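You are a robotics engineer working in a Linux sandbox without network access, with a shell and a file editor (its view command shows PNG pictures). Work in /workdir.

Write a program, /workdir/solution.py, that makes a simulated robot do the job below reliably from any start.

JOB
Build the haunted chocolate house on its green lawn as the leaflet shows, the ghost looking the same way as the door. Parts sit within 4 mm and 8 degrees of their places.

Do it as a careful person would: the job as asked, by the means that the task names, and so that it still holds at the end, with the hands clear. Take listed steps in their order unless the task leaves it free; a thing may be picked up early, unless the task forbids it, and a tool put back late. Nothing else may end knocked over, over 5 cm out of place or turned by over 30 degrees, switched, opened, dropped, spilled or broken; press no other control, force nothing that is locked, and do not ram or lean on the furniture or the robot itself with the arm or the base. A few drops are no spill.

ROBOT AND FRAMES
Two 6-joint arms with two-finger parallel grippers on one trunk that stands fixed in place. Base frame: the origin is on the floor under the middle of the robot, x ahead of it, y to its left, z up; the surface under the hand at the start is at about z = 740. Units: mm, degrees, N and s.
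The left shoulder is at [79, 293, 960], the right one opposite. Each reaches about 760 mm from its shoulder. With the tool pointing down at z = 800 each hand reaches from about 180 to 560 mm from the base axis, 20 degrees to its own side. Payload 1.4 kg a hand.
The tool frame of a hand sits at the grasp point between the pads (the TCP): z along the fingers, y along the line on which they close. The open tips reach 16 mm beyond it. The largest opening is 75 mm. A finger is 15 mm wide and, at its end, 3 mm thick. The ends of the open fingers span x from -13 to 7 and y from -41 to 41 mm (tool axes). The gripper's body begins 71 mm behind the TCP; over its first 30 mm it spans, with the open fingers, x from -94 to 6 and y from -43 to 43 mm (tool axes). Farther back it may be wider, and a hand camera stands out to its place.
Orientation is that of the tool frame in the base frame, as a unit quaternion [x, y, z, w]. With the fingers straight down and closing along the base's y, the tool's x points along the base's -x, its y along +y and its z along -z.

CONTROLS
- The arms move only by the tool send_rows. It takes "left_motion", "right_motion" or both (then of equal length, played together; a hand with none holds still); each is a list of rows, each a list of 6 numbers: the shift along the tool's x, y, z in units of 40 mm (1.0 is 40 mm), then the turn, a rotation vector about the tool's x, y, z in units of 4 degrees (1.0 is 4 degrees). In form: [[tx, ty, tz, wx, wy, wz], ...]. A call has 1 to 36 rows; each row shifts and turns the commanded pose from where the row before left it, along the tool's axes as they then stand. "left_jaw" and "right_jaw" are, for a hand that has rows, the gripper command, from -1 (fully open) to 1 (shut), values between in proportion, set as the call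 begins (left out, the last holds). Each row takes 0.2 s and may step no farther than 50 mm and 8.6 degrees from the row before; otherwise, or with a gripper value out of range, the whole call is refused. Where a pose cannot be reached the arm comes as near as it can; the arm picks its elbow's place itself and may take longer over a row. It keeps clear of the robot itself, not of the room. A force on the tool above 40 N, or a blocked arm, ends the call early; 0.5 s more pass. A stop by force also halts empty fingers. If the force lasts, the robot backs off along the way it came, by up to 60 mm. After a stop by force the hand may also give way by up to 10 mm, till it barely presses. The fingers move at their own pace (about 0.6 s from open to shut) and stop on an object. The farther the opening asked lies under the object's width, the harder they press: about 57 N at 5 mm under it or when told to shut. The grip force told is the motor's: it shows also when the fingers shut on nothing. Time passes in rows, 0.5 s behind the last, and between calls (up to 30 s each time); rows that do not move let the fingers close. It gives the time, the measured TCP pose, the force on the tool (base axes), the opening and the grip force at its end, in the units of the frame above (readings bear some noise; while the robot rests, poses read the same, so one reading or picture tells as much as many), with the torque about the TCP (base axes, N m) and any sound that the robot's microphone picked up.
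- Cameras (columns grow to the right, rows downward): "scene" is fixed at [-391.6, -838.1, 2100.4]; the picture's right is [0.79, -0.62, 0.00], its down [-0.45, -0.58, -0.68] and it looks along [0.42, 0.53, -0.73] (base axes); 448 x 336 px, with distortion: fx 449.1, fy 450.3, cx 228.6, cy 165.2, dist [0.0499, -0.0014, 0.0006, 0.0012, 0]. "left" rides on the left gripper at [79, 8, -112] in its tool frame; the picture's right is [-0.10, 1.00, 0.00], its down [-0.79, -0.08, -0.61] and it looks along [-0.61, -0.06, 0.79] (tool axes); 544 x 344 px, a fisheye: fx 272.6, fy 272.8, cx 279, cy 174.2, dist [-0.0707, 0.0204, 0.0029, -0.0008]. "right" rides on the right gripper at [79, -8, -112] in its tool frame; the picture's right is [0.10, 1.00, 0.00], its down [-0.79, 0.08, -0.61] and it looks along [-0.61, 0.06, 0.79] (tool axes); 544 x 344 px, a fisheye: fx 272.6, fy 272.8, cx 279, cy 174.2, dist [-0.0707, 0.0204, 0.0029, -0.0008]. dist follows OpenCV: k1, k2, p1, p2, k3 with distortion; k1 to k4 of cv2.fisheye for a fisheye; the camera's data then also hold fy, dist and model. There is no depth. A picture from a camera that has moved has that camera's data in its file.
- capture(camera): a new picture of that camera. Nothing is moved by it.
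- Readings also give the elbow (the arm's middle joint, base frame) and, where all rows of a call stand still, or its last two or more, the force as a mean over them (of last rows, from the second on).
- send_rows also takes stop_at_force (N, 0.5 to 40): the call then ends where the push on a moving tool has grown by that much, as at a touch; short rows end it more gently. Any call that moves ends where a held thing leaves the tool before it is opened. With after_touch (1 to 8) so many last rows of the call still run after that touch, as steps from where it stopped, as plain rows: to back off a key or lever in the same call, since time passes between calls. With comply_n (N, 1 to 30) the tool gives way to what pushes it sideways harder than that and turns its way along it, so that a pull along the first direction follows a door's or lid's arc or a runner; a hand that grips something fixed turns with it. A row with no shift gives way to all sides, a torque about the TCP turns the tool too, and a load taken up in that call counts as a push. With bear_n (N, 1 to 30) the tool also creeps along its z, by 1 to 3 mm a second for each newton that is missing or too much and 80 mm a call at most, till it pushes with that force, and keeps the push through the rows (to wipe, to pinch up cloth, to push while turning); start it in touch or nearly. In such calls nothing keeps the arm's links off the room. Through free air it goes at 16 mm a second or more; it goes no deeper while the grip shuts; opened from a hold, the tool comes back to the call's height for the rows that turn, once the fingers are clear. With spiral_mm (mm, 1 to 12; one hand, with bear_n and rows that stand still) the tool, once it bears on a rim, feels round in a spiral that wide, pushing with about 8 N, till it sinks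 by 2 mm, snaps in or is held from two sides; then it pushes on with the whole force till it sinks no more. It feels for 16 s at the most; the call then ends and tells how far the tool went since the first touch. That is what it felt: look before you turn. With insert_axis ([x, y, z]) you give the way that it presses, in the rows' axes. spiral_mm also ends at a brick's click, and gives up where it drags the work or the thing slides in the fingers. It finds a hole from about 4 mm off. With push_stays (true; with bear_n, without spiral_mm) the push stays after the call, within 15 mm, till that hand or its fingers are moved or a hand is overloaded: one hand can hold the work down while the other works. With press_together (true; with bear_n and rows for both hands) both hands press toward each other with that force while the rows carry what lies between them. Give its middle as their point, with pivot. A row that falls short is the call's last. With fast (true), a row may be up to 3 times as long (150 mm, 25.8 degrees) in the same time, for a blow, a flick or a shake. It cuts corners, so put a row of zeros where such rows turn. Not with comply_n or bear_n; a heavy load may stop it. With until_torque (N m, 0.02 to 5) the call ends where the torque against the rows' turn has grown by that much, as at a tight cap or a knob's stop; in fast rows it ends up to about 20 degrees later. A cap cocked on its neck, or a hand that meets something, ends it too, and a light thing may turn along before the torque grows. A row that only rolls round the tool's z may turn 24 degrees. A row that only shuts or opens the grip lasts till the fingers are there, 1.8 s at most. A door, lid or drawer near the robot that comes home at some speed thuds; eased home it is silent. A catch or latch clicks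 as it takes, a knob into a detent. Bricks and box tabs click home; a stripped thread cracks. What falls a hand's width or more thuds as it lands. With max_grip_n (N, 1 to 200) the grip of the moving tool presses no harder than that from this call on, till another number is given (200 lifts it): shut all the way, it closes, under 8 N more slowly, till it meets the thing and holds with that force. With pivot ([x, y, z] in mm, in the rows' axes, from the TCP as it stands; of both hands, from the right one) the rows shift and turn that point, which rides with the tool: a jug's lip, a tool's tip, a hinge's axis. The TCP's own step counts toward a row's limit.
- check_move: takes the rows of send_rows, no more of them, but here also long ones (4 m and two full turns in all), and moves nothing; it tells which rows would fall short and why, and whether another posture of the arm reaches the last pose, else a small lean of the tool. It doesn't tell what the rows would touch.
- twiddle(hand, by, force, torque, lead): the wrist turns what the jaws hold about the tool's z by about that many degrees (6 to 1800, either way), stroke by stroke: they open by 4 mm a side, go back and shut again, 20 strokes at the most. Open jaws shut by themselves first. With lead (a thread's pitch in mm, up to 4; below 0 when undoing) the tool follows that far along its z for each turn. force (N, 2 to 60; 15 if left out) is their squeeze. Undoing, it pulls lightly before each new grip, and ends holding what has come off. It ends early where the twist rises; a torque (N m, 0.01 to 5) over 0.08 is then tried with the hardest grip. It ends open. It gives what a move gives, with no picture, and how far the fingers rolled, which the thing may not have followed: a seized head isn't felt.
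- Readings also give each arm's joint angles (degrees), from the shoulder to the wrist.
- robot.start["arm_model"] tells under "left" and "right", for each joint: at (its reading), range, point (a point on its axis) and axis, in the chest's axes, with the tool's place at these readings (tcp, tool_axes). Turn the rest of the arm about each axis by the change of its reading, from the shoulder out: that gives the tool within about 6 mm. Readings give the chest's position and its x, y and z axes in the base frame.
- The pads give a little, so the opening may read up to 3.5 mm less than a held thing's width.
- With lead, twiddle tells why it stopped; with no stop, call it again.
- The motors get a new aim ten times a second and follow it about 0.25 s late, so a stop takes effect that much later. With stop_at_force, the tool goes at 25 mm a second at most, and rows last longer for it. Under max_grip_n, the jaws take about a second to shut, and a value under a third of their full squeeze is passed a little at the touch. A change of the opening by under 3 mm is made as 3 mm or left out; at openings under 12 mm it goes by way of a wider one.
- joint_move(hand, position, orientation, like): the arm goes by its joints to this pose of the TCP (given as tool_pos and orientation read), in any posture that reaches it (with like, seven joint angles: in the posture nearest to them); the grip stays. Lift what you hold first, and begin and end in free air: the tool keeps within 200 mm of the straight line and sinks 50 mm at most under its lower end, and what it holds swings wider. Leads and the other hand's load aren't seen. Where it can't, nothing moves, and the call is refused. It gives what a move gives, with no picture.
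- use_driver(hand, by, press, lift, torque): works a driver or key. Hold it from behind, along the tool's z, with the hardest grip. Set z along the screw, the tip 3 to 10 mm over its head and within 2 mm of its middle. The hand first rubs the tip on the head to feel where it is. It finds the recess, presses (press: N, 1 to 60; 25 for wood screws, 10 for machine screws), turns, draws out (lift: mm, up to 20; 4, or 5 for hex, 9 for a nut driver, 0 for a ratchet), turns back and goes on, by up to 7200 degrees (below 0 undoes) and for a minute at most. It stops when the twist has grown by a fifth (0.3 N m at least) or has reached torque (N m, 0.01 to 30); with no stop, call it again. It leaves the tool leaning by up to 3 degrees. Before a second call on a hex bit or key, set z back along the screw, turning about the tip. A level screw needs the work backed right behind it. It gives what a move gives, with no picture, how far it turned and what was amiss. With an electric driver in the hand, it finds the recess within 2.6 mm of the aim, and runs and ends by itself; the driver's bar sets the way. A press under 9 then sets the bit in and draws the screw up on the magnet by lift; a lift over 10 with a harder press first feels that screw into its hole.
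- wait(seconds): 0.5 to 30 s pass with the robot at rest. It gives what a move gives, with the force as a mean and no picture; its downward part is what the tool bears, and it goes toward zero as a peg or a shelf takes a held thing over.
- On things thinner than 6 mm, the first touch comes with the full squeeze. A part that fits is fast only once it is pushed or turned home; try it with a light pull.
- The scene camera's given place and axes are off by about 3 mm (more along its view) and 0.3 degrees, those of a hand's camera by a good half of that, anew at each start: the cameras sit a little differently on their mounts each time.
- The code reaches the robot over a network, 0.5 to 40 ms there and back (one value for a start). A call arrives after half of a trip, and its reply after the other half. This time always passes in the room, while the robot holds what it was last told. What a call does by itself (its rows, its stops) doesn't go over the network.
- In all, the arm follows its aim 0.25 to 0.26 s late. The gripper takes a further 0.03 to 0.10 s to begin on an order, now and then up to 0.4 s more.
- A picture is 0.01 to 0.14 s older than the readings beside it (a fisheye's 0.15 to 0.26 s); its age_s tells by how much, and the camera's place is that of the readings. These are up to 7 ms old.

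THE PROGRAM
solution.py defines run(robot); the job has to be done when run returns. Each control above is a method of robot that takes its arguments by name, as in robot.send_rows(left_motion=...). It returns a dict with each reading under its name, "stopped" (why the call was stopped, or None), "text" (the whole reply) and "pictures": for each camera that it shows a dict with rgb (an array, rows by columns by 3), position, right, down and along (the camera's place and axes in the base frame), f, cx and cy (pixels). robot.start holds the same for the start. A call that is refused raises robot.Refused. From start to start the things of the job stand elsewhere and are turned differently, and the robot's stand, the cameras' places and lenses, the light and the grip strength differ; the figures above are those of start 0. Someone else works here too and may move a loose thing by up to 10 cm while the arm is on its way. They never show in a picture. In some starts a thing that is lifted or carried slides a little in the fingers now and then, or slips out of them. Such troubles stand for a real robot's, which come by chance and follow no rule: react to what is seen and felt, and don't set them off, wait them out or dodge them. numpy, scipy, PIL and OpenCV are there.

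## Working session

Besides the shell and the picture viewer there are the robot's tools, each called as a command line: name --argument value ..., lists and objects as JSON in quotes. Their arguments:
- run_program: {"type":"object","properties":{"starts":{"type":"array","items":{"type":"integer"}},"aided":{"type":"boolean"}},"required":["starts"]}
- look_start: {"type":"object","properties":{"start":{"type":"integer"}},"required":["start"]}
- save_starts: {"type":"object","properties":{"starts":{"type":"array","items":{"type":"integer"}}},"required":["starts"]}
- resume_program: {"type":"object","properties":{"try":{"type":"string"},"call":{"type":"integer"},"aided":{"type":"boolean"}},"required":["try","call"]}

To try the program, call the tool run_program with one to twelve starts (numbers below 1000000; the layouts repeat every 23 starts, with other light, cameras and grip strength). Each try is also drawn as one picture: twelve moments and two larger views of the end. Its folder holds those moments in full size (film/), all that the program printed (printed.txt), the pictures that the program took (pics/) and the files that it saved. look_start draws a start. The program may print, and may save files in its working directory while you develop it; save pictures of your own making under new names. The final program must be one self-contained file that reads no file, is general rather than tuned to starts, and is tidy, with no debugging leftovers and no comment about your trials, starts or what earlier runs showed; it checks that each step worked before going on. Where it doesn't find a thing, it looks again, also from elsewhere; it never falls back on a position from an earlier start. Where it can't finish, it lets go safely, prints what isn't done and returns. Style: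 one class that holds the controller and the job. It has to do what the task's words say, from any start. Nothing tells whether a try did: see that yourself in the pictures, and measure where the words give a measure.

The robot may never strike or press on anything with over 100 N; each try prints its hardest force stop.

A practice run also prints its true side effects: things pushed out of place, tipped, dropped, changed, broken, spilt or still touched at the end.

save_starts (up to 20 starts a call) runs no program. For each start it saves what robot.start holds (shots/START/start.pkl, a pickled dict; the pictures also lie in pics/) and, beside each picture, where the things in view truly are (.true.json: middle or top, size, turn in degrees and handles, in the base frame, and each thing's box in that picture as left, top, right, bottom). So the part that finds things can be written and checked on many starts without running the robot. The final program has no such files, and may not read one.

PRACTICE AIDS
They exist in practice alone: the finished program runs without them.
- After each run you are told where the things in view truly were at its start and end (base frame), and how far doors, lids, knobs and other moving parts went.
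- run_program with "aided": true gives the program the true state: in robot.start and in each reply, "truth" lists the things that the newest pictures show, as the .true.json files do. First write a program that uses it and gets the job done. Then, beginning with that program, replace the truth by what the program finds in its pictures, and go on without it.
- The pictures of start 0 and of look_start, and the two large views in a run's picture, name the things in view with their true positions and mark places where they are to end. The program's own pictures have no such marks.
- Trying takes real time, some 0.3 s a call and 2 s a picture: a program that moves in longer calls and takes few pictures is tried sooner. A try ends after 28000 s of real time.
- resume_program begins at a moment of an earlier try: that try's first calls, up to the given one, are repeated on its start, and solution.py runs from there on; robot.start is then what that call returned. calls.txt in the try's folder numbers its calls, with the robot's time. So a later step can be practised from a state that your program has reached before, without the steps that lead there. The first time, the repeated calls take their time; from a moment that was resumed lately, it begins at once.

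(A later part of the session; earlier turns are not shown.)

```bash
cd /workdir && sed -n 131,133p src/p1.py; grep -n "STRETCH\|^LOWER" src/p1.py | head -4; awk -F'[][ ]+' '($2>=214 && $2<=219) || ($2>=241 && $2<=300)' runs/028_start48/log.txt | grep -v "in hand" | cut -c1-330 | sed -E 's/ +/ /g; s/(look . [^ ]+).*(towe:[0-9\/]+).*/\1 \2/' | cut -c1-300 | awk 'NR<=52'
```

```text
                   74 + 0.21 * joints[..., 2] - joints[..., 3], (out + WRIST * np.sin(hand) - 20) / 4], 0)


81:LOWER = np.array([-148.0, -88.0, 24.0, -88.0, 2.0, -118.0])
84:UPPER_ARM, FOREARM, WRIST, STRETCH = 264.0, (245.0, 60.0), 74.0, 514.5
130:    return np.min([np.minimum(joints - LOWER, UPPER - joints).min(-1), STRETCH - np.hypot(out, up),
[214 313.3] look l lawn:91/108 towe:70/33
[214 313.3] inspected roof:79/136
[214 313.3] PLACED roof [-0.1 0.8 0. 0. -0.5 -0.2] True
[214 313.3] truth purple roof [-25.4 21.6 112. ] 0.0 [806.0, 898.0]
[214 313.3] TAKE tower left lean 16 [ 0. 0. 100.] w 40 gap 64.0 cost 7.0
[215 319.2] play l 22 gap 65.1 lag [ 4.4 -3.6 3.5] [-1.4 0.8 -0.8] F [-2.4, 1.7, -1.0] 
[217 320.2] look l lawn:90/239 towe:87/46
[218 322.4] STOP left [-4.4, 2.7, -1.5] [41.0, 68.9, 0.0, 26.6, 70.0, 103.6, -108.7] stopped in row 5 (left hand): the force on the tool passed its limit at 40 N (the readings are from after the stop); the commanded pose is now the measured one
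[218 322.4] TAKE tower left lean 24 [ 0. 0. 100.] w 40 gap 64.0 cost 7.3
[219 324.1] STOP left [1.8, -1.7, -1.1] [41.1, 68.8, 0.0, 28.3, 71.8, 103.5, -108.7] stopped in row 4 (left hand): the force on the tool passed its limit at 40 N (the readings are from after the stop); the commanded pose is now the measured one
[219 324.1] FIND tower False 2 None
[241 373.1] look r lawn:70/207 towe:78/54
[241 373.1] colours tower 0.93 [542. 3.4 799.7]
[241 373.1] seek fallen tower 0.93 0.67 0.52 0.40 0.38 0.33 0.30 0.27 | 0.76 0.68 0.85 0.60 0.38 0.69 0.59 0.55 0.76 0.33 0.23 0.21 0.22 0.25 (array([542.7, 4.8, 800. ]), 'tilt 0') 3.2s [([544.0, 9.0, 799.0], 0)]
[241 373.1] TAKE tower left lean 24 [ 0. 0. 100.] w 40 gap 64.0 cost 7.3
[242 381.2] play r 21 gap 75.0 lag [-0.3 0. -0.8] [-0.3 0. -0.2] F [0.8, -0.4, 0.3] 
[243 387.3] play l 28 gap 65.7 lag [-0.1 -0.9 0. ] [-0.4 0.1 -0.7] F [-1.3, 1.5, -0.4] 
[245 388.3] look l lawn:93/230 towe:100/47
[246 390.1] play l 4 gap 65.7 lag [ 5.3 -6.2 0.7] [-1.9 0.4 -0.8] F [0.5, -0.7, 0.0] 
[248 391.1] look l lawn:97/243 towe:87/53
[248 391.1] STOP left [1.0, -0.3, 0.4] [43.8, 68.3, 0.0, 25.7, 73.7, 111.5, -101.4] None
[248 391.1] TAKE tower left lean 24 [ 0. 0. 100.] w 40 gap 64.0 cost 6.8
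[249 394.1] play l 8 gap 65.7 lag [-3.4 4.6 5.4] [ 1.9 -0.4 0.8] F [0.2, -0.3, 0.3] 
[250 401.0] play l 32 gap 65.7 lag [-1.2 4. 0.9] [-0.4 -1.2 -0. ] F [-1.2, 0.9, -0.4] 
[252 402.0] look l lawn:96/96 towe:93/43
[252 402.0] STOP left [-2.0, 0.5, -0.6] [21.2, 61.0, 0.0, 34.3, 74.8, 65.7, 102.9] None
[252 402.0] FIND tower False 2 None
[253 405.8] play l 14 gap 74.7 lag [-3.4 4. -0. ] [-1.3 1.6 -0.1] F [1.3, -1.2, 0.6] 
[255 406.8] look l lawn:72/154 towe:69/52
[256 411.8] play l 20 gap 74.7 lag [-0.7 1.9 10.6] [-1.3 -0.2 -0. ] F [0.8, 0.1, 0.1] 
[257 416.5] play r 21 gap 75.0 lag [-2. -0.2 1.1] [ 0.1 -0.1 0. ] F [-2.1, -1.2, -0.8] 
[259 417.6] look r lawn:97/128 towe:73/52
[260 422.7] play r 21 gap 75.0 lag [ 1.3 -1.6 -0.8] [-0.2 -0. -0.4] F [1.0, -0.1, 0.3] 
[261 427.4] play l 21 gap 74.7 lag [-0.1 2. 3.2] [ 0.3 0.6 -0.2] F [-1.0, 0.0, -0.3] 
[263 428.4] look l lawn:100/137 towe:83/53
[263 428.4] colours tower 0.67 [543.2 4.9 800.4]
[264 432.3] play l 5 gap 74.7 lag [-0.1 -0.9 2.9] [0.1 0.3 0.2] F [-1.8, 0.3, -0.2] 
[266 433.3] look l towe:83/53 spir:88/25 ghos:61/36 2.0s
[267 436.7] play l 13 gap 74.7 lag [-2.3 0.6 -0.3] [-0.4 0.7 0.2] F [1.0, -0.1, -0.4] 
[269 437.7] look l lawn:71/150 towe:83/53
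[270 442.6] play l 20 gap 74.7 lag [-0.4 -1.1 2.4] [-0.5 -0.1 -0. ] F [0.3, 0.8, -0.6] 
[271 447.3] play r 21 gap 75.0 lag [ 1.9 -1.5 0.1] [-0. 0.3 0.1] F [-2.9, -0.2, -0.7] 
[273 448.3] look r lawn:67/200 towe:83/53
[273 448.3] colours tower 0.94 [543.5 4.1 800.1]
[273 448.3] seek fallen tower 0.94 0.65 0.55 0.50 0.40 0.39 0.38 0.36 | 0.75 0.70 0.84 0.51 0.35 0.34 0.58 0.43 0.56 0.81 0.30 0.26 0.66 0.73 0.54 0.52 0.24 (array([542.9, 4.6, 800.3]), 'tilt 0') 2.9s [([544.0, 9.0, 799.0], 0)]
[273 448.3] TAKE tower left lean 24 [ 0. 0. 100.] w 40 gap 64.0 cost 7.4
[274 456.6] play r 21 gap 75.0 lag [ 0.5 -0.3 -0. ] [-0.1 -0.1 -0.4] F [0.2, -1.4, 1.0] 
[275 462.9] play l 29 gap 63.9 lag [-2.3 1.1 0.5] [ 0.3 -0.1 -0.1] F [-1.3, 1.2, 0.2] 
[277 464.0] look l lawn:89/260 towe:84/44
[278 466.0] play l 5 gap 63.9 lag [-0.3 0.5 0.7] [ 0. -0.2 0.1] F [-1.5, 1.3, 0.2] 
[280 467.0] look l lawn:98/255 towe:82/51
[281 469.7] play l 8 gap 63.9 lag [ 0.8 -0.4 1.1] [ 0.1 -0. 0.1] F [0.1, -1.1, -0.2] 
```

```bash
cd /workdir && awk -F'[][ ]+' '($2>=282 && $2<=300)' runs/028_start48/log.txt | cut -c1-330 | sed -E 's/ +/ /g; s/(look . [^ ]+).*(towe:[0-9\/]+).*/\1 \2/' | cut -c1-200
```

```text
[283 470.7] look l lawn:95/254 towe:74/61
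[284 472.9] play l 1 gap 38.8 lag [ 1.4 -0.1 0.8] [ 0.3 0. -0. ] F [-1.0, 1.1, -0.4] 
[285 475.8] play l 9 gap 38.1 lag [ 2.7 -1.8 0.7] [-0.6 -0. -0.3] F [-2.1, 1.2, -1.0] 
[286 483.3] play l 34 gap 38.1 lag [-0.8 1.7 0.5] [-0.2 -0.8 0.3] F [0.5, 0.1, -0.4] 
[287 488.7] play r 24 gap 75.0 lag [ 3. -1.2 -0.5] [ 0.1 0.5 -0.1] F [-0.1, -1.4, 0.7] 
[287 488.7] watch from 348 side 0.77 up 0.39 10.1s
[289 489.7] look r lawn:80/97 towe:53/51
[289 489.7] in hand [-1. -0.1 1.5 0.1 0.9 0. ]
[290 489.7] look l lawn:98/230 towe:31/52
[290 489.7] in hand [-1.5 -0.1 -0.1 0.1 0.9 0. ]
[290 489.7] INSERT tower
[291 492.6] STOP left [-0.2, 0.3, 10.5] [-10.9, 53.5, 0.0, 60.3, 68.7, 54.1, 78.1] None
[292 493.9] play l 4 gap 38.1 lag [ 0. -1.4 3.6] [-0. 0.8 -0.1] F [-0.7, 0.8, 1.3] 
[293 495.9] play l 7 gap 38.1 lag [8.5 2.2 1.9] [ 2.1 -0.6 1.5] F [-1.5, -0.2, -1.8] 
[294 501.4] play r 24 gap 75.0 lag [-4.6 -0.1 -3.1] [0.1 0.1 0.2] F [0.3, -0.8, 0.5] 
[295 502.9] play l 5 gap 38.1 lag [-2. 0.1 -0.8] [-0.6 0.2 -0.2] F [1.8, 0.1, -0.1] 
[296 508.3] play r 24 gap 75.0 lag [-1.9 1.1 -0.3] [-0. 0.1 -0. ] F [-0.6, -0.5, -0.2] 
[296 508.3] watch from 351 side 0.78 up 0.39 10.0s
[298 509.3] look r lawn:83/94 towe:48/46
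[298 509.3] in hand [-0.7 -0.2 0.4 0.2 -9.7 0.1] to seat [-16.1 -1.7 79.6 -0.6 10.5 -0.1]
[299 509.3] look l lawn:98/227 towe:11/61
[299 509.3] in hand [ 0. -0.2 -0. 0.2 -9.7 0.1] to seat [-15.4 -3.1 79.2 -0.4 10.5 0. ]
[299 509.3] INSERT tower
[300 513.1] STOP left [0.5, 0.5, 0.1] [-12.2, 55.9, 0.0, 59.4, 69.9, 51.6, 74.9] stopped in row 7 (left hand): the held thing left the tool; the commanded pose is now the measured one
[300 513.1] FIND tower True 0 [539.1 253.6]
```

```bash
cd /workdir && export OMP_NUM_THREADS=1 OPENBLAS_NUM_THREADS=1; python3 zo.py 110 028_start48:289,290,298,299 | sed -E 's/ +/ /g'; cat > a.py <<'E'
import pickle,sys,numpy as np
log=pickle.load(open('runs/028_start48/calls.pkl','rb'))
for c in log:
    if c[1]=='capture' and 280<=c[0]<=299:
        print(c[0],[(t['centre'],t['tilt']) for t in c[3].get('truth') or [] if 'tower' in t['name']])
E
python3 a.py
```

```text
280 [([544.0, 9.0, 799.0], 0)]
283 [([544.0, 9.0, 799.0], 0)]
289 [([538.0, 251.0, 854.0], 1)]
290 [([538.0, 251.0, 853.0], 1)]
298 [([538.0, 263.0, 853.0], 11)]
299 [([538.0, 262.0, 853.0], 11)]Traceback (most recent call last):
  File "/workdir/zo.py", line 9, in <module>
    s0=seat();view=Builder.look(b,arm,trusting=arm is not b.watcher and bool(os.environ.get('TR')));print(n,s0,seat(),th.support,th.shown)
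  File "/workdir/zo.py", line 8, in <lambda>
    b,arm=load(run,n);b.resting=True;th=b.holder().held;seat=lambda:as_step(between(b.place(b.aim[0])@b.aim[1],b.place(th)))
                                                                                            ~~~~~^^^
TypeError: 'NoneType' object is not subscriptable
```

View /tmp/m.png

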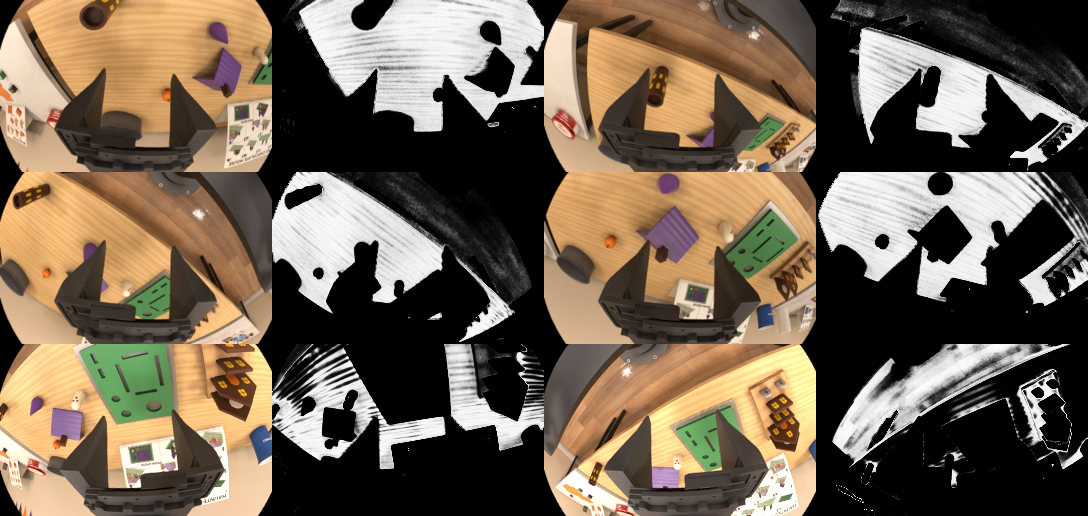

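```bash
cd /workdir && export OMP_NUM_THREADS=1 OPENBLAS_NUM_THREADS=1; cat > a.py <<'E'
from lk import *
Dev.say=lambda *a:None
log=pickle.load(open('runs/028_start48/calls.pkl','rb'))
for c in log:
    if 291<=c[0]<=293: print(c[0],c[1],np.round(np.array(c[2].get('left_motion',[[0]*6]))*ROW,1).sum(0),len(c[2].get('left_motion',[])),c[3]['left_tool_pos'],c[3]['left_contact_force'],c[3]['left_wrist_torque'],c[3]['stopped'],c[3]['left_joint angles'])
    if c[0]==288: print(c[3]['left_tool_pos'],c[3]['left_joint angles'])
ims=[]
for n in (289,290,298,299):
    b,arm=load('028_start48',n);b.resting=True;th=b.holder().held
    view=Builder.look(b,arm);print(n,th.support,th.shown,as_step(th.pose@b.holder().grasp.pose),apply(b.place(th),th.shape.middle), b.place(b.lawn)[:3,3])
    view.fits=[f for f in view.fits if th.number in f[0].owner][-1:]+[f for f in view.fits if b.lawn.number in f[0].owner][-1:]
    ims.append(draw(view,1))
cv2.imwrite('/tmp/m.png',np.vstack([np.hstack(ims[:2]),np.hstack(ims[2:])]))
E
python3 a.py | sed -E 's/ +/ /g'
```

```text
[538.6, 252.4, 934.4] [-7.3, 48.3, 0.0, 53.9, 76.2, 65.7, 81.8]
291 send_rows [-43.1 3.8 50.5 -0.3 6.5 -0.5] 8 [540.1, 257.2, 889.9] [-0.2, 0.3, 10.5] [0.05, 0.13, 0.01] None [-10.9, 53.5, 0.0, 60.3, 68.7, 54.1, 78.1]
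292 send_rows [ 18.6 -0.9 -12.2 0.6 4.6 -0.8] 4 [540.1, 255.8, 893.5] [-0.7, 0.8, 1.3] [0.0, -0.03, 0.01] None [-10.9, 53.4, 0.0, 60.1, 69.1, 53.4, 78.3]
293 send_rows [ 37.8 -5.8 -52.5 0. 0. 0. ] 7 [549.4, 259.5, 956.4] [-1.5, -0.2, -1.8] [0.02, -0.12, 0.02] None [-10.9, 52.7, 0.0, 46.6, 80.5, 54.2, 78.4]
289 0.5102040816326531 49 [-1.3 -0.1 1.9 0.1 0.9 0. ] [[540.8 248.8 882.7]] [460.7 218.1 739.7]
290 0.3584905660377358 53 [-1.6 -0.1 -0.1 0.1 0.9 0. ] [[537.6 246.7 884.2]] [460.7 218.1 739.7]
298 0.5217391304347826 46 [ -0.4 -0.2 0.1 0.2 -10.1 0.1] [[540.4 254.3 883.8]] [460.7 218.1 739.7]
299 0.8448275862068966 58 [-14.6 -0. 22. 0.5 -11.2 0.4] [[538.3 259.5 857.3]] [460.6 218.1 739.7]
```

View /tmp/m.png

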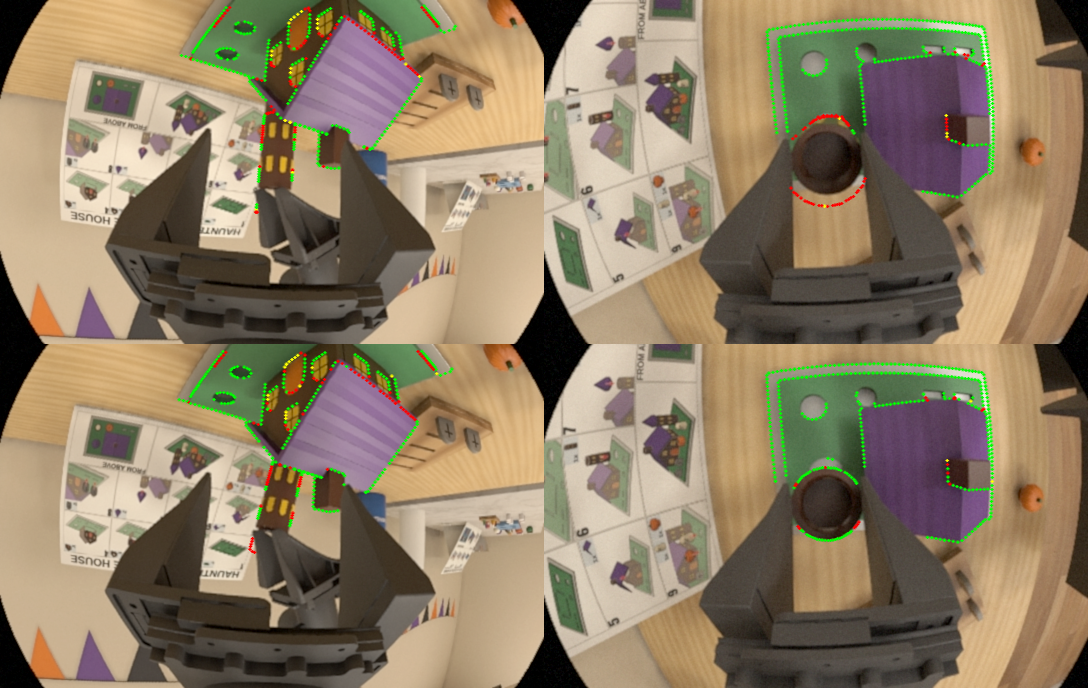

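```bash
cd /workdir && export OMP_NUM_THREADS=1 OPENBLAS_NUM_THREADS=1; cp -r src old/src_c14; cat > /tmp/e.py <<'E'
import sys; sys.path.insert(0,'/workdir')
from ed import F
F('p3').sub('''        for by_colour, slid in ((True, False), (False, False), (True, True)):
            self.restore(before)
            if slid:
                enough = max(0.8 if thing is view.arm.held else 0.6, support + 0.12)
''','''        for by_colour, slid, sunk in ((True, False, 0), (False, False, 0), (True, True, 0), (True, True, 12), (True, True, 24)):
            if sunk and (support >= 0.6 or not self.in_hand(thing)):
                break
            self.restore(before)
            if slid:
                enough = max(0.8 if sunk or thing is view.arm.held else 0.6, support + 0.12)
                thing.pose = thing.pose @ shift(*-sunk * self.place(thing)[2, :3])
''')
F('p3').sub('''        reached = np.minimum.accumulate(joint_room(joints), axis=1) > 1
        if not reached.any():''','''        margins = np.minimum.accumulate(joint_room(joints), axis=1)
        reached = margins > 1
        if not reached.any():''')
F('p3').sub('''        for heading, room, postures in zip(headings, clear, joints):''','''        for heading, room, margin, postures in zip(headings, clear, margins, joints):''')
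F('p3').sub('''                ways.append((cost, heading * WAY_STEPS[k], postures[k]))''','''                ways.append((cost + 5 / margin[k] - 5 / margin[0], heading * WAY_STEPS[k], postures[k]))''')
F('p3').sub('''                cost = grasps[k].cost + grasps[k].failures + 0.3 * arm.parked
''','''                cost = grasps[k].cost + grasps[k].failures + 0.3 * arm.parked + 12 * thing.halts / first[k]
''')
F('p2').sub('''attempts=0, misses=0, doubt=1.0,
                               face=''','''attempts=0, misses=0, halts=0,
                               doubt=1.0, face=''')
F('p4').sub('''        self.travel(arm, self.joints_for(arm, aim(1)), plan.gap, alone=not giver)
        self.look(arm)
        above =''','''        thing.halts += 1
        self.travel(arm, self.joints_for(arm, aim(1)), plan.gap, alone=not giver)
        self.look(arm)
        above =''')
F('p4').sub('''        lag = self.slide(arm, aim(0), 0.3, pressing=True)
''','''        lag = self.slide(arm, aim(0), 0.3, pressing=True)
        thing.halts -= 1
''')
F('p4').sub('''                for push in (4, 7, 10):
                    if 0.8 < pose[2, 3] < depth - 3 * (push > 4):
''','''                for push, lowest, highest in ((4, 0.8, depth), (7, 1.5, depth - 3), (10, 1.8, depth - 3)):
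                    if lowest < pose[2, 3] < highest:
''')
F('p4').cut('''    def set_down(self''','''    def let_go(self''','''    def set_down(self, arm, base, seat):
        """Lowers the held thing onto the table or, the roof, to just over the gables: pressed, it would slide on them."""
        for height, tolerance in ((RISE, 4), (4, (1.5, 0.8, 2.5)), (0.8, (1.5, 1.3, 1))) if base else ((RISE, 4), (4, 3)):
            self.lead(arm, lambda: shift(z=height) @ self.site(base, seat), tolerance)
        if not base:
            self.slide(arm, shift(z=-2) @ seat @ np.linalg.inv(arm.held.pose), 0.1, pressing=True)

''')
F('p4').sub('''            if length(apply(miss, part.shape.middle) - part.shape.middle)[0] < 3.2 and length(turned) < 5.5:
''','''            moved = np.maximum(apply(miss, part.shape.middle)[0] - part.shape.middle, (-FAR, -FAR, -1))
            if length(moved) < 3.2 and length(turned) < 5.5:
''')
E
python3 /tmp/e.py; grep -n "def set_down" -A9 src/p4.py; grep -n "def resume" -A22 src/dev.py | cut -c1-170
```

```text
359:    def set_down(self, arm, base, seat):
360-        """Lowers the held thing onto the table or, the roof, to just over the gables: pressed, it would slide on them."""
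361-        for height, tolerance in ((RISE, 4), (4, (1.5, 0.8, 2.5)), (0.8, (1.5, 1.3, 1))) if base else ((RISE, 4), (4, 3)):
362-            self.lead(arm, lambda: shift(z=height) @ self.site(base, seat), tolerance)
363-        if not base:
364-            self.slide(arm, shift(z=-2) @ seat @ np.linalg.inv(arm.held.pose), 0.1, pressing=True)
365-
366-    def let_go(self, arm, base=None, seat=None):
367-        thing = arm.held
368-        gap, _ = self.opening(arm, thing, self.place(thing), self.present_grasp(arm))
52:    def resume(s, path):
53-        vars(s).update(pickle.load(open(path, 'rb')))
54-        for t in s.things:
55-            t.shape = MODELS[t.kind]
56-            for k, v in dict(dropped=None, origin=None, misses=0, doubt=1.0).items(): vars(t).setdefault(k, v)
57-            if len(t.face) != len(FACINGS): t.face = t.face.repeat(2)
58-        s.robot.n = int(os.path.basename(path)[2:].split('_')[0])
59-
60-    def survey(s):
61-        if s.lawn.pose is None:
62-            super().survey()
63-            s.say('EDGE %.0f' % s.edge)
64-            s.checkpoint('survey')
65-
66-    def play(s, arm, postures, gap=None, pressing=False, **options):
67-        try:
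68-            lag = super().play(arm, postures, gap, pressing, **options)
69-        except RuntimeError:
70-            s.say('STOP', arm.hand, s.reply[arm.hand + '_contact_force'], s.reply[arm.hand + '_joint angles'], str(s.reply.get('stopped'))[:200])
71-            raise
72-        h = arm.hand
73-        s.say('  play', h[0], len(postures), 'gap %.1f' % arm.gap, 'lag', s.read_tool(h)[:3, :3] @ lag[:3], lag[3:], 'F', s.reply[h + '_contact_force'],
74-              [l for l in s.reply['text'].split('\n') if 'sound' in l.lower() or 'short' in l.lower() or 'heard' in l.lower()] or '')
```

```bash
cd /workdir && export OMP_NUM_THREADS=1 OPENBLAS_NUM_THREADS=1; sed -i 's/        thing.halts -= 1/        thing.halts = 0/' src/p4.py; sed -i 's/misses=0, doubt=1.0).items/misses=0, halts=0, doubt=1.0).items/' src/dev.py; python3 a.py | tail -4 | sed -E 's/ +/ /g'; cat pts.sh ptall.sh; cat rpa.sh; sed -n 1,40p rp.py | cut -c1-220
```

```text
289 0.5102040816326531 49 [-1.3 -0.1 1.9 0.1 0.9 0. ] [[540.8 248.8 882.7]] [460.7 218.1 739.7]
290 0.9019607843137255 51 [-14. 0.1 27.3 0. 0.8 -0. ] [[537.6 247.7 854.2]] [460.8 218.1 739.7]
298 0.5217391304347826 46 [ -0.4 -0.2 0.1 0.2 -10.1 0.1] [[540.4 254.3 883.8]] [460.7 218.1 739.7]
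299 0.8448275862068966 58 [-14.6 -0. 22. 0.5 -11.2 0.4] [[538.3 259.5 857.3]] [460.6 218.1 739.7]
#!/bin/bash
# noisy planning test, short output: pts.sh SEED
NOISE=$1 ./ptall.sh $(seq 0 22) 2>&1 | grep -v "Trouble: moved" | python3 -c "
import sys,re
for l in sys.stdin:
    if ' sim ' not in l: print(l.strip()[:200]);continue
    st=l.split()[1];late='DRAG lawn' in l.split('tomb')[0].split('spir')[-1] and 'spir' in l or 'DRAG lawn' in l[l.find('tomb'):]
    bad=[m for m in re.findall(r'\w+:\S+ c[\d.]+',l) if float(m.split('c')[-1])>11 or '-72' in m]
    takes=int(re.search(r'takes (\d+)',l)[1])
    if late or bad or takes>15 or 'FAILED' in l: print(st,'LATE'*late,'FAILED'*('FAILED' in l),takes,*bad,'|',l.split('|')[-1].strip())
"
#!/bin/bash
export OMP_NUM_THREADS=1 OPENBLAS_NUM_THREADS=1
mkdir -p /tmp/pt; echo $@ | tr ' ' '\n' | xargs -P 2 -I{} sh -c 'timeout 250 python3 pt.py {} > /tmp/pt/{}.txt 2>&1 || echo {} TIMEOUT/ERR >> /tmp/pt/{}.txt'
for s in $@; do uniq -c /tmp/pt/$s.txt | tail -12 | cut -c6-; done
#!/bin/bash
# rpa.sh TAG : replay all kinds
cd /workdir; R=$(cd runs; ls -d ${RUNS:-028_* 027_*})
for k in ${KINDS:-side moon door tomb towe spir ghos pump}; do N=${N:-8} python3 rp.py $k $R | sed "s/^/$k /"; done > /tmp/rp_$1.txt 2>&1
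# replay the estimation of insertions: rp.py KIND4 RUN...   env MODE
from lk import *
import re
Dev.say=lambda *a:None
H={'side':32,'moon':59,'door':59,'tomb':22,'towe':59,'spir':32,'ghos':29,'pump':23}
class RR:
    Refused=ValueError
    def __init__(s,run):
        s.start=pickle.load(open('shots/19/start.pkl','rb'));s.log={c[0]:c for c in pickle.load(open(f'runs/{run}/calls.pkl','rb'))}
        caps=[n for n,c in s.log.items() if c[1]=='capture'];s.files=dict(zip(caps,pics(run)[-len(caps):]))
    def capture(s,camera):
        s.n+=1;c=s.log[s.n];assert c[2]['camera']==camera
        d=json.load(open(s.files[s.n][:-4]+'.json'));d['rgb']=np.array(Image.open(s.files[s.n]).convert('RGB'))
        return dict(c[3],pictures={camera:d})
kind=sys.argv[1];E=[]
for run in sys.argv[2:]:
    r=RR(run)
    for ck in sorted(glob.glob(f'runs/{run}/ck*_watch.pkl')):
        b=Dev(Proxy(r));b.resume(ck);b.checkpoint=lambda t:None;b.look=lambda a,trusting=False:Builder.look(b,a,trusting)
        arm=b.holder();th=arm.held
        if th.kind[:4]!=kind: continue
        if th.kind[:4]==kind and len(E)>int(os.environ.get('MAX',999)): continue
        r.n=b.robot.n;b.robot=r;base=th.base;b.watcher=b.arms[OTHER[arm.hand]];out=[];count=0;first=True
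        while count<int(os.environ.get('N',14)):
            c=r.log.get(r.n+1)
            if not c: break
            if c[1]=='capture':
                want=[b.watcher.hand,arm.hand] if b.watcher else [arm.hand]
                if [r.log[r.n+1+k][2].get('camera') for k in range(len(want))]!=want: break
                if first and os.environ.get('J'): b.loosen(th,b.slack(th))
                b.resting=True;b.look_holding(arm);count+=1;first=False
                T=r.log[r.n][3]['truth'];ts=sorted([t for t in T if kind in t['name']],key=lambda t:length(t['centre']-b.place(th)[:3,3]-[0,0,H[kind]]))
                la=[t for t in T if 'lawn' in t['name']]
                if ts and la:
                    est=apply(between(b.lawn.pose,b.place(th)),np.array([0,0,H[kind]]))[0]
                    tr=apply(np.linalg.inv(shift(*la[0]['centre'][:2],TABLE)@turn(Z,la[0]['yaw'])),np.array(ts[0]['centre'],float))[0]
                    out.append(est-tr)
            else:
                r.n+=1
                if not first and c[1]=='send_rows' and (arm.hand+'_motion' not in c[2] or arm.hand+'_jaw' in c[2] or len(c[2][arm.hand+'_motion'])>20): break
```

```bash
cd /workdir && export OMP_NUM_THREADS=1 OPENBLAS_NUM_THREADS=1; time timeout 560 ./pts.sh 5; ./build.sh dev; python3 -c "import solution"
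```

```text
1   16 tomb:l-56/24 c11.1 | pum>roo6
4   14 tomb:l+0/24 c11.5 | tom>roo6
1                                                                           ~~~~~~~~~^^^^^^^
1   File "/tmp/sol_pt.py", line 1818, in find
1     or len(views) == 3 and thing.kind not in TRAYS and self.study(thing, views, studied)):
1                                                        ~~~~~~~~~~^^^^^^^^^^^^^^^^^^^^^^^
1   File "/tmp/sol_pt.py", line 1838, in study
1     score, pose = self.lies_shown(part, [self.clues(view) for view in views])[0]
1                                          ~~~~~~~~~~^^^^^^
1   File "/tmp/sol_pt.py", line 1005, in clues
1     self.follow(view.arm, view.joints)
1                 ^^^^^^^^
1 AttributeError: 'int' object has no attribute 'arm'
1 9 TIMEOUT/ERR
10   13 pump:r-8/24 c12.7 | pum>roo4 gho>pum5
13   17 | tom>tom3 pum>roo5
14   15 tomb:l+8/24 c12.6 | tom>roo3 tom>tom3
15   12 tomb:l+8/24 c12.0 | tom>roo3 tom>tom3
16   16 ghos:l-56/24 c11.7 | 
19 LATE  14 | law>tow-19 tom>tom5
21 LATE  17 pump:r-48/24 c12.1 | law>doo-14 law>roo-14 pum>roo5
real	4m52.775s
user	9m20.927s
sys	0m9.788s
```

```bash
cd /workdir && head -8 /tmp/pt/9.txt | cut -c1-400; cat /tmp/pt/19.txt /tmp/pt/21.txt | cut -c1-700; cat pt.py | cut -c1-200 | head -70
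```

```text
Trouble: moved
Trouble: there is no clear way
Trouble: there is no clear way
Traceback (most recent call last):
  File "/workdir/pt.py", line 109, in <module>
    b.build()
    ~~~~~~~^^
  File "/tmp/sol_pt.py", line 2346, in build
Trouble: moved
19 sim 498 s, 183 calls, 149 pics, cpu 20 DRAG lawn[-20. -20. -10.] lawn:l-16/17 c6.5 spir:r+8/24 c9.5 MOVED spire[ 40. -69.] spir:r+8/24 c9.5 DRAG lawn[40.  0. 40.] lawn:r-24/14 c7.7 tomb:l+24/24 c8.1 tomb:l+8/24 c8.0 pump:l+8/24 c9.2 takes 14 | law>tow-19 tom>tom5
Trouble: moved
21 sim 576 s, 212 calls, 164 pics, cpu 24 DRAG lawn[-40.   0.  -0.] lawn:l-32/17 c7.1 DRAG block[-60.  40.  70.] MOVED block[44. 76.] DRAG block[-100.  -40.   70.] DRAG block[ 80.  40. -70.] roof:l-56/24 c10.2 towe:l-24/24 c9.3 spir:l-48/24 c9.9 DRAG lawn[  0.  40. -80.] lawn:l-24/14 c8.2 tomb:l-56/24 c9.7 tomb:l+16/24 c8.1 pump:r-48/24 c12.1 takes 17 | law>doo-14 law>roo-14 pum>roo5
# planning-only test with a kinematic fake robot and true poses
import pickle,sys,time,os
for f in ('p1','p2','p3','p4'):
    src=(src if f!='p1' else '')+open(f'src/{f}.py').read()
open('/tmp/sol_pt.py','w').write(src); exec(compile(src,'/tmp/sol_pt.py','exec'))
from truth import truth
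np.set_printoptions(precision=1,suppress=True,linewidth=200)
NAMES={'chocolate lawn':'lawn','slotted block':'block','purple roof':'roof','round tower':'tower','purple spire':'spire','chocolate ghost':'ghost','chocolate pumpkin':'pumpkin','leaflet':'leaflet'}
def tpose(t): return shift(t['centre'][0],t['centre'][1],t['foot_top_z'][0])@turn(Z,t['yaw'])
EDGE=[180,280,180,280,180,280,230,280,230,180,180,330,180,330,280,180,280,280,230,230,180,330,180]
class Fake:
    Refused=ValueError
    def __init__(s,st):
        s.start=pickle.load(open(f'shots/{st}/start.pkl','rb'));s.d=dict(s.start);s.t=0;s.calls=0;s.d['stopped']=None;s.d['text']=''
        s.T={}
        for h in SIDE:
            s.T[h]=shift(*s.d[h+'_tool_pos']);s.T[h][:3,:3]=Rotation.from_quat(s.d[h+'_orientation']).as_matrix()
    def send_rows(s,**k):
        s.calls+=1
        for h in SIDE:
            if h+'_motion' not in k: continue
            for r in k[h+'_motion']:
                r=np.array(r)*ROW
                assert length(r[:3])<50 and length(r[3:])<8.6,r
                s.T[h]=s.T[h]@as_pose(r);s.t+=.2
                q=arm_joints(h,s.T[h])
                if not joint_room(q)>-2: print('   BAD',h,q)
            s.t+=.5
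            s.d[h+'_tool_pos']=s.T[h][:3,3];s.d[h+'_orientation']=Rotation.from_matrix(s.T[h][:3,:3]).as_quat()
            if h+'_jaw' in k: s.d[h+'_finger_gap']=s.width-.5 if k[h+'_jaw']>.99 else (1-k[h+'_jaw'])*37.5
        return dict(s.d)
class B(Builder):
    pics=0
    def look(s,arm,trusting=False):
        if not s.resting: s.robot.t+=.5;s.resting=True
        s.pics+=1
        return 1
    def track(s,view,th): th.shown,th.support=50,.9
    def find_face(s,g): g.face[90]=5
    def try_fit(s,*a): return .9
    def find_edge(s,views): s.edge=EDGE[s.st]+4
    def watch(s,arm,goal,ways):
        super().watch(arm,goal,ways)
        if s.watcher:
            d = s.place(s.watcher.camera)[:3, 3] - apply(goal, arm.held.shape.middle)[0]
            s.w.append('%s%.0f/%.1f'%(arm.held.kind[:2],length(d),abs(unit(d) @ (goal @ np.linalg.inv(arm.held.pose))[:3, 1])))
        else: s.w.append(arm.held.kind[:2]+'NONE')
    def make_view(s,*a): return 1
    def calibrate(s,*a): pass
    def seek(s,th,views):
        T=[t for t in s.T if NAMES.get(t['name'])==th.kind]
        if T: s.reset(th,None,tpose(T[0]),spread(1,1,1,1,1,1))
        elif th.kind=='block': s.reset(th,None,shift(505,455,740)@turn(Z,-100),spread(1,1,1,1,1,1))
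        elif th.kind=='leaflet': s.reset(th,None,shift(EDGE[s.st]+590,s.lawn.pose[1,3]-35,740)@turn(Z,-92),spread(1,1,1,1,1,1))
        th.face[90]=5
        return True
    def suppose(s,th,*a):
        f=th.face;super().suppose(th,*a);th.face=f
    def take(s,plan):
        s.last=plan.thing;s.robot.width=plan.grasp.width;g=plan.grasp.pose
        lean=np.degrees(np.arccos(-g[2,2]))*np.sign(g[2,0])
        s.o.append('%s:%s%+.0f%s/%.0f c%.1f'%(plan.thing.kind[:4],plan.arm.hand[0],lean,'E' if plan.grasp.width==72 else '',plan.gap-plan.grasp.width,plan.cost))
        root=s.root(plan.thing)
        if s.rng is not None and not s.moved and s.rng.random()<.12 and not(root is s.lawn and len(s.family(root))>1):
            s.moved=True
            for _ in range(50):
                d=s.rng.uniform(40,100)*AROUND[s.rng.integers(12)];pose=shift(*d)@root.pose@turn(Z,s.rng.uniform(-15,15))
                if s.table_room(root,pose[None],(1,.7,.35))[0]>15 and min(length(pose[:2,3]-[79,y]) for y in(-293,293))<650:
                    root.pose=pose;s.o.append('MOVED %s%s'%(root.kind,d[:2].round()));raise RuntimeError('moved')
        super().take(plan)
```

```bash
cd /workdir && export OMP_NUM_THREADS=1 OPENBLAS_NUM_THREADS=1; sed -n 70,120p pt.py | cut -c1-220
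```

```text
        super().take(plan)
    def let_go(s,arm,base=None,seat=None):
        th=arm.held
        if base and s.rng is not None: s.lawn.pose=s.lawn.pose@as_pose(s.rng.normal(0,1,6)*[1.5,1.5,0,0,0,.4])
        super().let_go(arm,base,seat)
        if th.kind=='roof' and base and s.rng is not None: th.pose=seat@shift(y=np.clip(s.rng.normal(0,1.2),-2.5,2.5))
    def play(s,arm,postures,gap=None,pressing=False,**k):
        P=np.array(postures)
        for th in s.parts:
            if th.parent is th.base and not s.in_hand(th) and th.kind in ('roof','door gable','tombstone','pumpkin','tower') and th is not s.last:
                c=s.clearance(arm,P,max(arm.gap,gap or 0) if len(P)==1 else arm.gap,[(th.shape,s.place(th))])
                tools=s.tool_at(arm,P);pts=apply(tools,HAND[:,:3]+HAND[:,4:]*[0,(max(arm.gap,gap or 0) if len(P)==1 else arm.gap)/2,0])
                c=(distances([(th.shape,s.place(th))],pts)-HAND[:,3]).min()
                key=s.last.kind[:3]+'>'+th.kind[:3]
                if c<6 and key!='spi>tow': s.c[key]=min(s.c.get(key,9),c)
        if os.environ.get('V'): print('play',arm.hand,len(P),P[-1],joint_room(P).min())
        return super().play(arm,postures,gap,pressing,**k)
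    def attempt(s,action,*a):
        def logged(*a):
            try: action(*a)
            except Exception:
                if os.environ.get('V'): import traceback;traceback.print_exc(file=sys.stdout);sys.exit()
                raise
        return super().attempt(action if action==s.relax else logged,*a)
    def drag(s,tray,path):
        if len(path)>1:
            d=(path[-1]-path[0])[:2,3];s.o.append('DRAG %s%s'%(tray.kind,np.r_[d,as_step(between(path[0],path[-1]))[5]].round()))
        done=super().drag(tray,path)
        if done and s.rng is not None:
            turned=as_step(between(path[0],tray.pose))[5]
            tray.pose=tray.pose@as_pose([*s.rng.normal(0,4,2),0,0,0,s.rng.normal(0,1.5)-np.clip(.08*turned,-6,6)])
        if len(path)>1 and not done: s.o.append('FAILED')
        return done
if __name__=='__main__':
  for st in map(int,sys.argv[1:]):
    r=Fake(st);b=B(r);b.T=truth(st);b.o=[];b.w=[];b.c={};b.last=None;b.st=st;t0=time.time();b.rng=None;b.moved=False
    if os.environ.get('NOISE'):
        rng=b.rng=np.random.default_rng(st+int(os.environ['NOISE']))
        for a in b.arms.values(): a.offsets=rng.normal(0,1,6)*[.6,1,.6,3,1.8,1.8];a.base.pose=shift(0,0,960)@as_pose(rng.normal(0,1,6)*[5,5,3,.3,.7,.3])@shift(0,0,-960)
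    b.build()
    print(st,'sim %.0f s, %d calls, %d pics, cpu %.0f'%(r.t,r.calls,b.pics,time.time()-t0),' '.join(o for o in b.o if not (o[4]==':' and float(o.split('c')[-1])<8.5 and o[:4] not in ('tomb','lawn'))),'takes',sum(o[4]==':
```

```bash
cd /workdir && export OMP_NUM_THREADS=1 OPENBLAS_NUM_THREADS=1; cat > a.py <<'E'
import os,sys
os.environ['NOISE']='5'
exec(open('pt.py').read().split("if __name__")[0])
class C(B):
    def travel(s,arm,joints,gap=None,alone=True):
        try: super().travel(arm,joints,gap,alone)
        except RuntimeError as e:
            if 'clear' in str(e):
                print(s.o, arm.hand, s.posture(arm), joints, joint_room(joints), s.place(arm.tool)[:3,3], s.tool_at(arm,joints)[:3,3], arm.gap)
                for a,b in ((s.posture(arm),joints),(s.posture(arm),READY),(READY,joints),(PARKED,joints)): print(s.route(arm,a,b)[0])
                for t in s.things:
                    if t.pose is not None and t.parent is None: print(t.kind,t.pose[:3,3])
                import traceback;traceback.print_stack(limit=5);sys.exit()
            raise
st=9;r=Fake(st);b=C(r);b.T=truth(st);b.o=[];b.w=[];b.c={};b.last=None;b.st=st;b.moved=False
rng=b.rng=np.random.default_rng(st+5)
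for a in b.arms.values(): a.offsets=rng.normal(0,1,6)*[.6,1,.6,3,1.8,1.8];a.base.pose=shift(0,0,960)@as_pose(rng.normal(0,1,6)*[5,5,3,.3,.7,.3])@shift(0,0,-960)
b.build()
E
python3 a.py 2>&1 | cut -c1-900
```

```text
  File "/tmp/sol_pt.py", line 1915, in take
    self.travel(arm, self.joints_for(arm, aim(1)), plan.gap, alone=not giver)
  File "/workdir/a.py", line 6, in travel
    try: super().travel(arm,joints,gap,alone)
  File "/tmp/sol_pt.py", line 1710, in travel
    self.park(self.arms[OTHER[arm.hand]])
  File "/tmp/sol_pt.py", line 1726, in park
    self.travel(arm, PARKED, alone=False)
  File "/workdir/a.py", line 13, in travel
    import traceback;traceback.print_stack(limit=5);sys.exit()
Trouble: moved
['side:l-8/24 c6.2', 'side:l-16/24 c6.7', 'moon:l+8/24 c8.5', 'door:l-8/24 c7.2', 'roof:r-48/24 c8.4', 'MOVED roof[88.  0.]', 'roof:r-40/24 c9.1', 'towe:r-16/24 c6.4', 'spir:r-24/24 c10.6', 'tomb:l+32/24 c12.2', 'tomb:l+24/24 c8.7', 'pump:r+24/24 c8.5', 'ghos:l+0/24 c6.6'] right [ 65.5  44.9  77.6  51.  114.5 -99.8] [-55. -15. 115.  80.  90.   0.] 8.0 [339.4  82.4 847.4] [ 144.2 -430.8  993.3] 63.5
-14.104423522949219
-12.87486795500297
3.0
14.999999999999964
lawn [420.9 102.6 740. ]
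block [440. 348. 740.]
leaflet [770.  63. 740.]
ghost [267. -49. 740.]
```

```bash
cd /workdir && export OMP_NUM_THREADS=1 OPENBLAS_NUM_THREADS=1; cat > /tmp/e.py <<'E'
import sys; sys.path.insert(0,'/workdir')
from ed import F
F('p3').cut('''    def travel(self''','''    def park(self''','''    def passage(self, arm, joints):
        """The best routes to a posture, by way of a stop if need be, and the room that they have to spare."""
        best = -np.inf, None
        for stops in ((), (READY,), (PARKED,)):
            postures = [self.posture(arm), *stops, joints]
            spares, paths = zip(*(self.route(arm, *ends) for ends in zip(postures, postures[1:])))
            best = max(best, (min(spares) - 3 * len(stops), paths), key=lambda entry: entry[0])
            if best[0] >= -3:
                break
        return best

    def travel(self, arm, joints, gap=None, alone=True):
        """Brings an arm to a posture in free air, as a rule with the other arm out of its way."""
        self.watcher, other = None, self.arms[OTHER[arm.hand]]
        if alone and not other.parked:
            self.leave(other)
            if self.passage(other, PARKED)[0] < -3:
                self.attempt(self.park, arm)
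            self.park(other)
        self.leave(arm)
        spare, paths = self.passage(arm, joints)
        if spare < -9:
            raise RuntimeError('there is no clear way')
        postures = [posture for path in paths for posture in self.paced(arm, path)]
        self.play(arm, postures + postures[-1:], gap)

''')
E
python3 /tmp/e.py; NOISE=5 python3 pt.py 9 | cut -c1-400
```

```text
Trouble: moved
9 sim 465 s, 168 calls, 141 pics, cpu 22 moon:l+8/24 c8.5 MOVED roof[88.  0.] roof:r-40/24 c9.1 spir:r-24/24 c10.6 tomb:l+32/24 c12.2 tomb:l+24/24 c8.7 pump:r+24/24 c8.5 takes 12 | tom>roo3
```

```bash
cd /workdir && ./build.sh dev && python3 -c "import solution" && cp -r src old/src_c15
```

```text
(no output)
```

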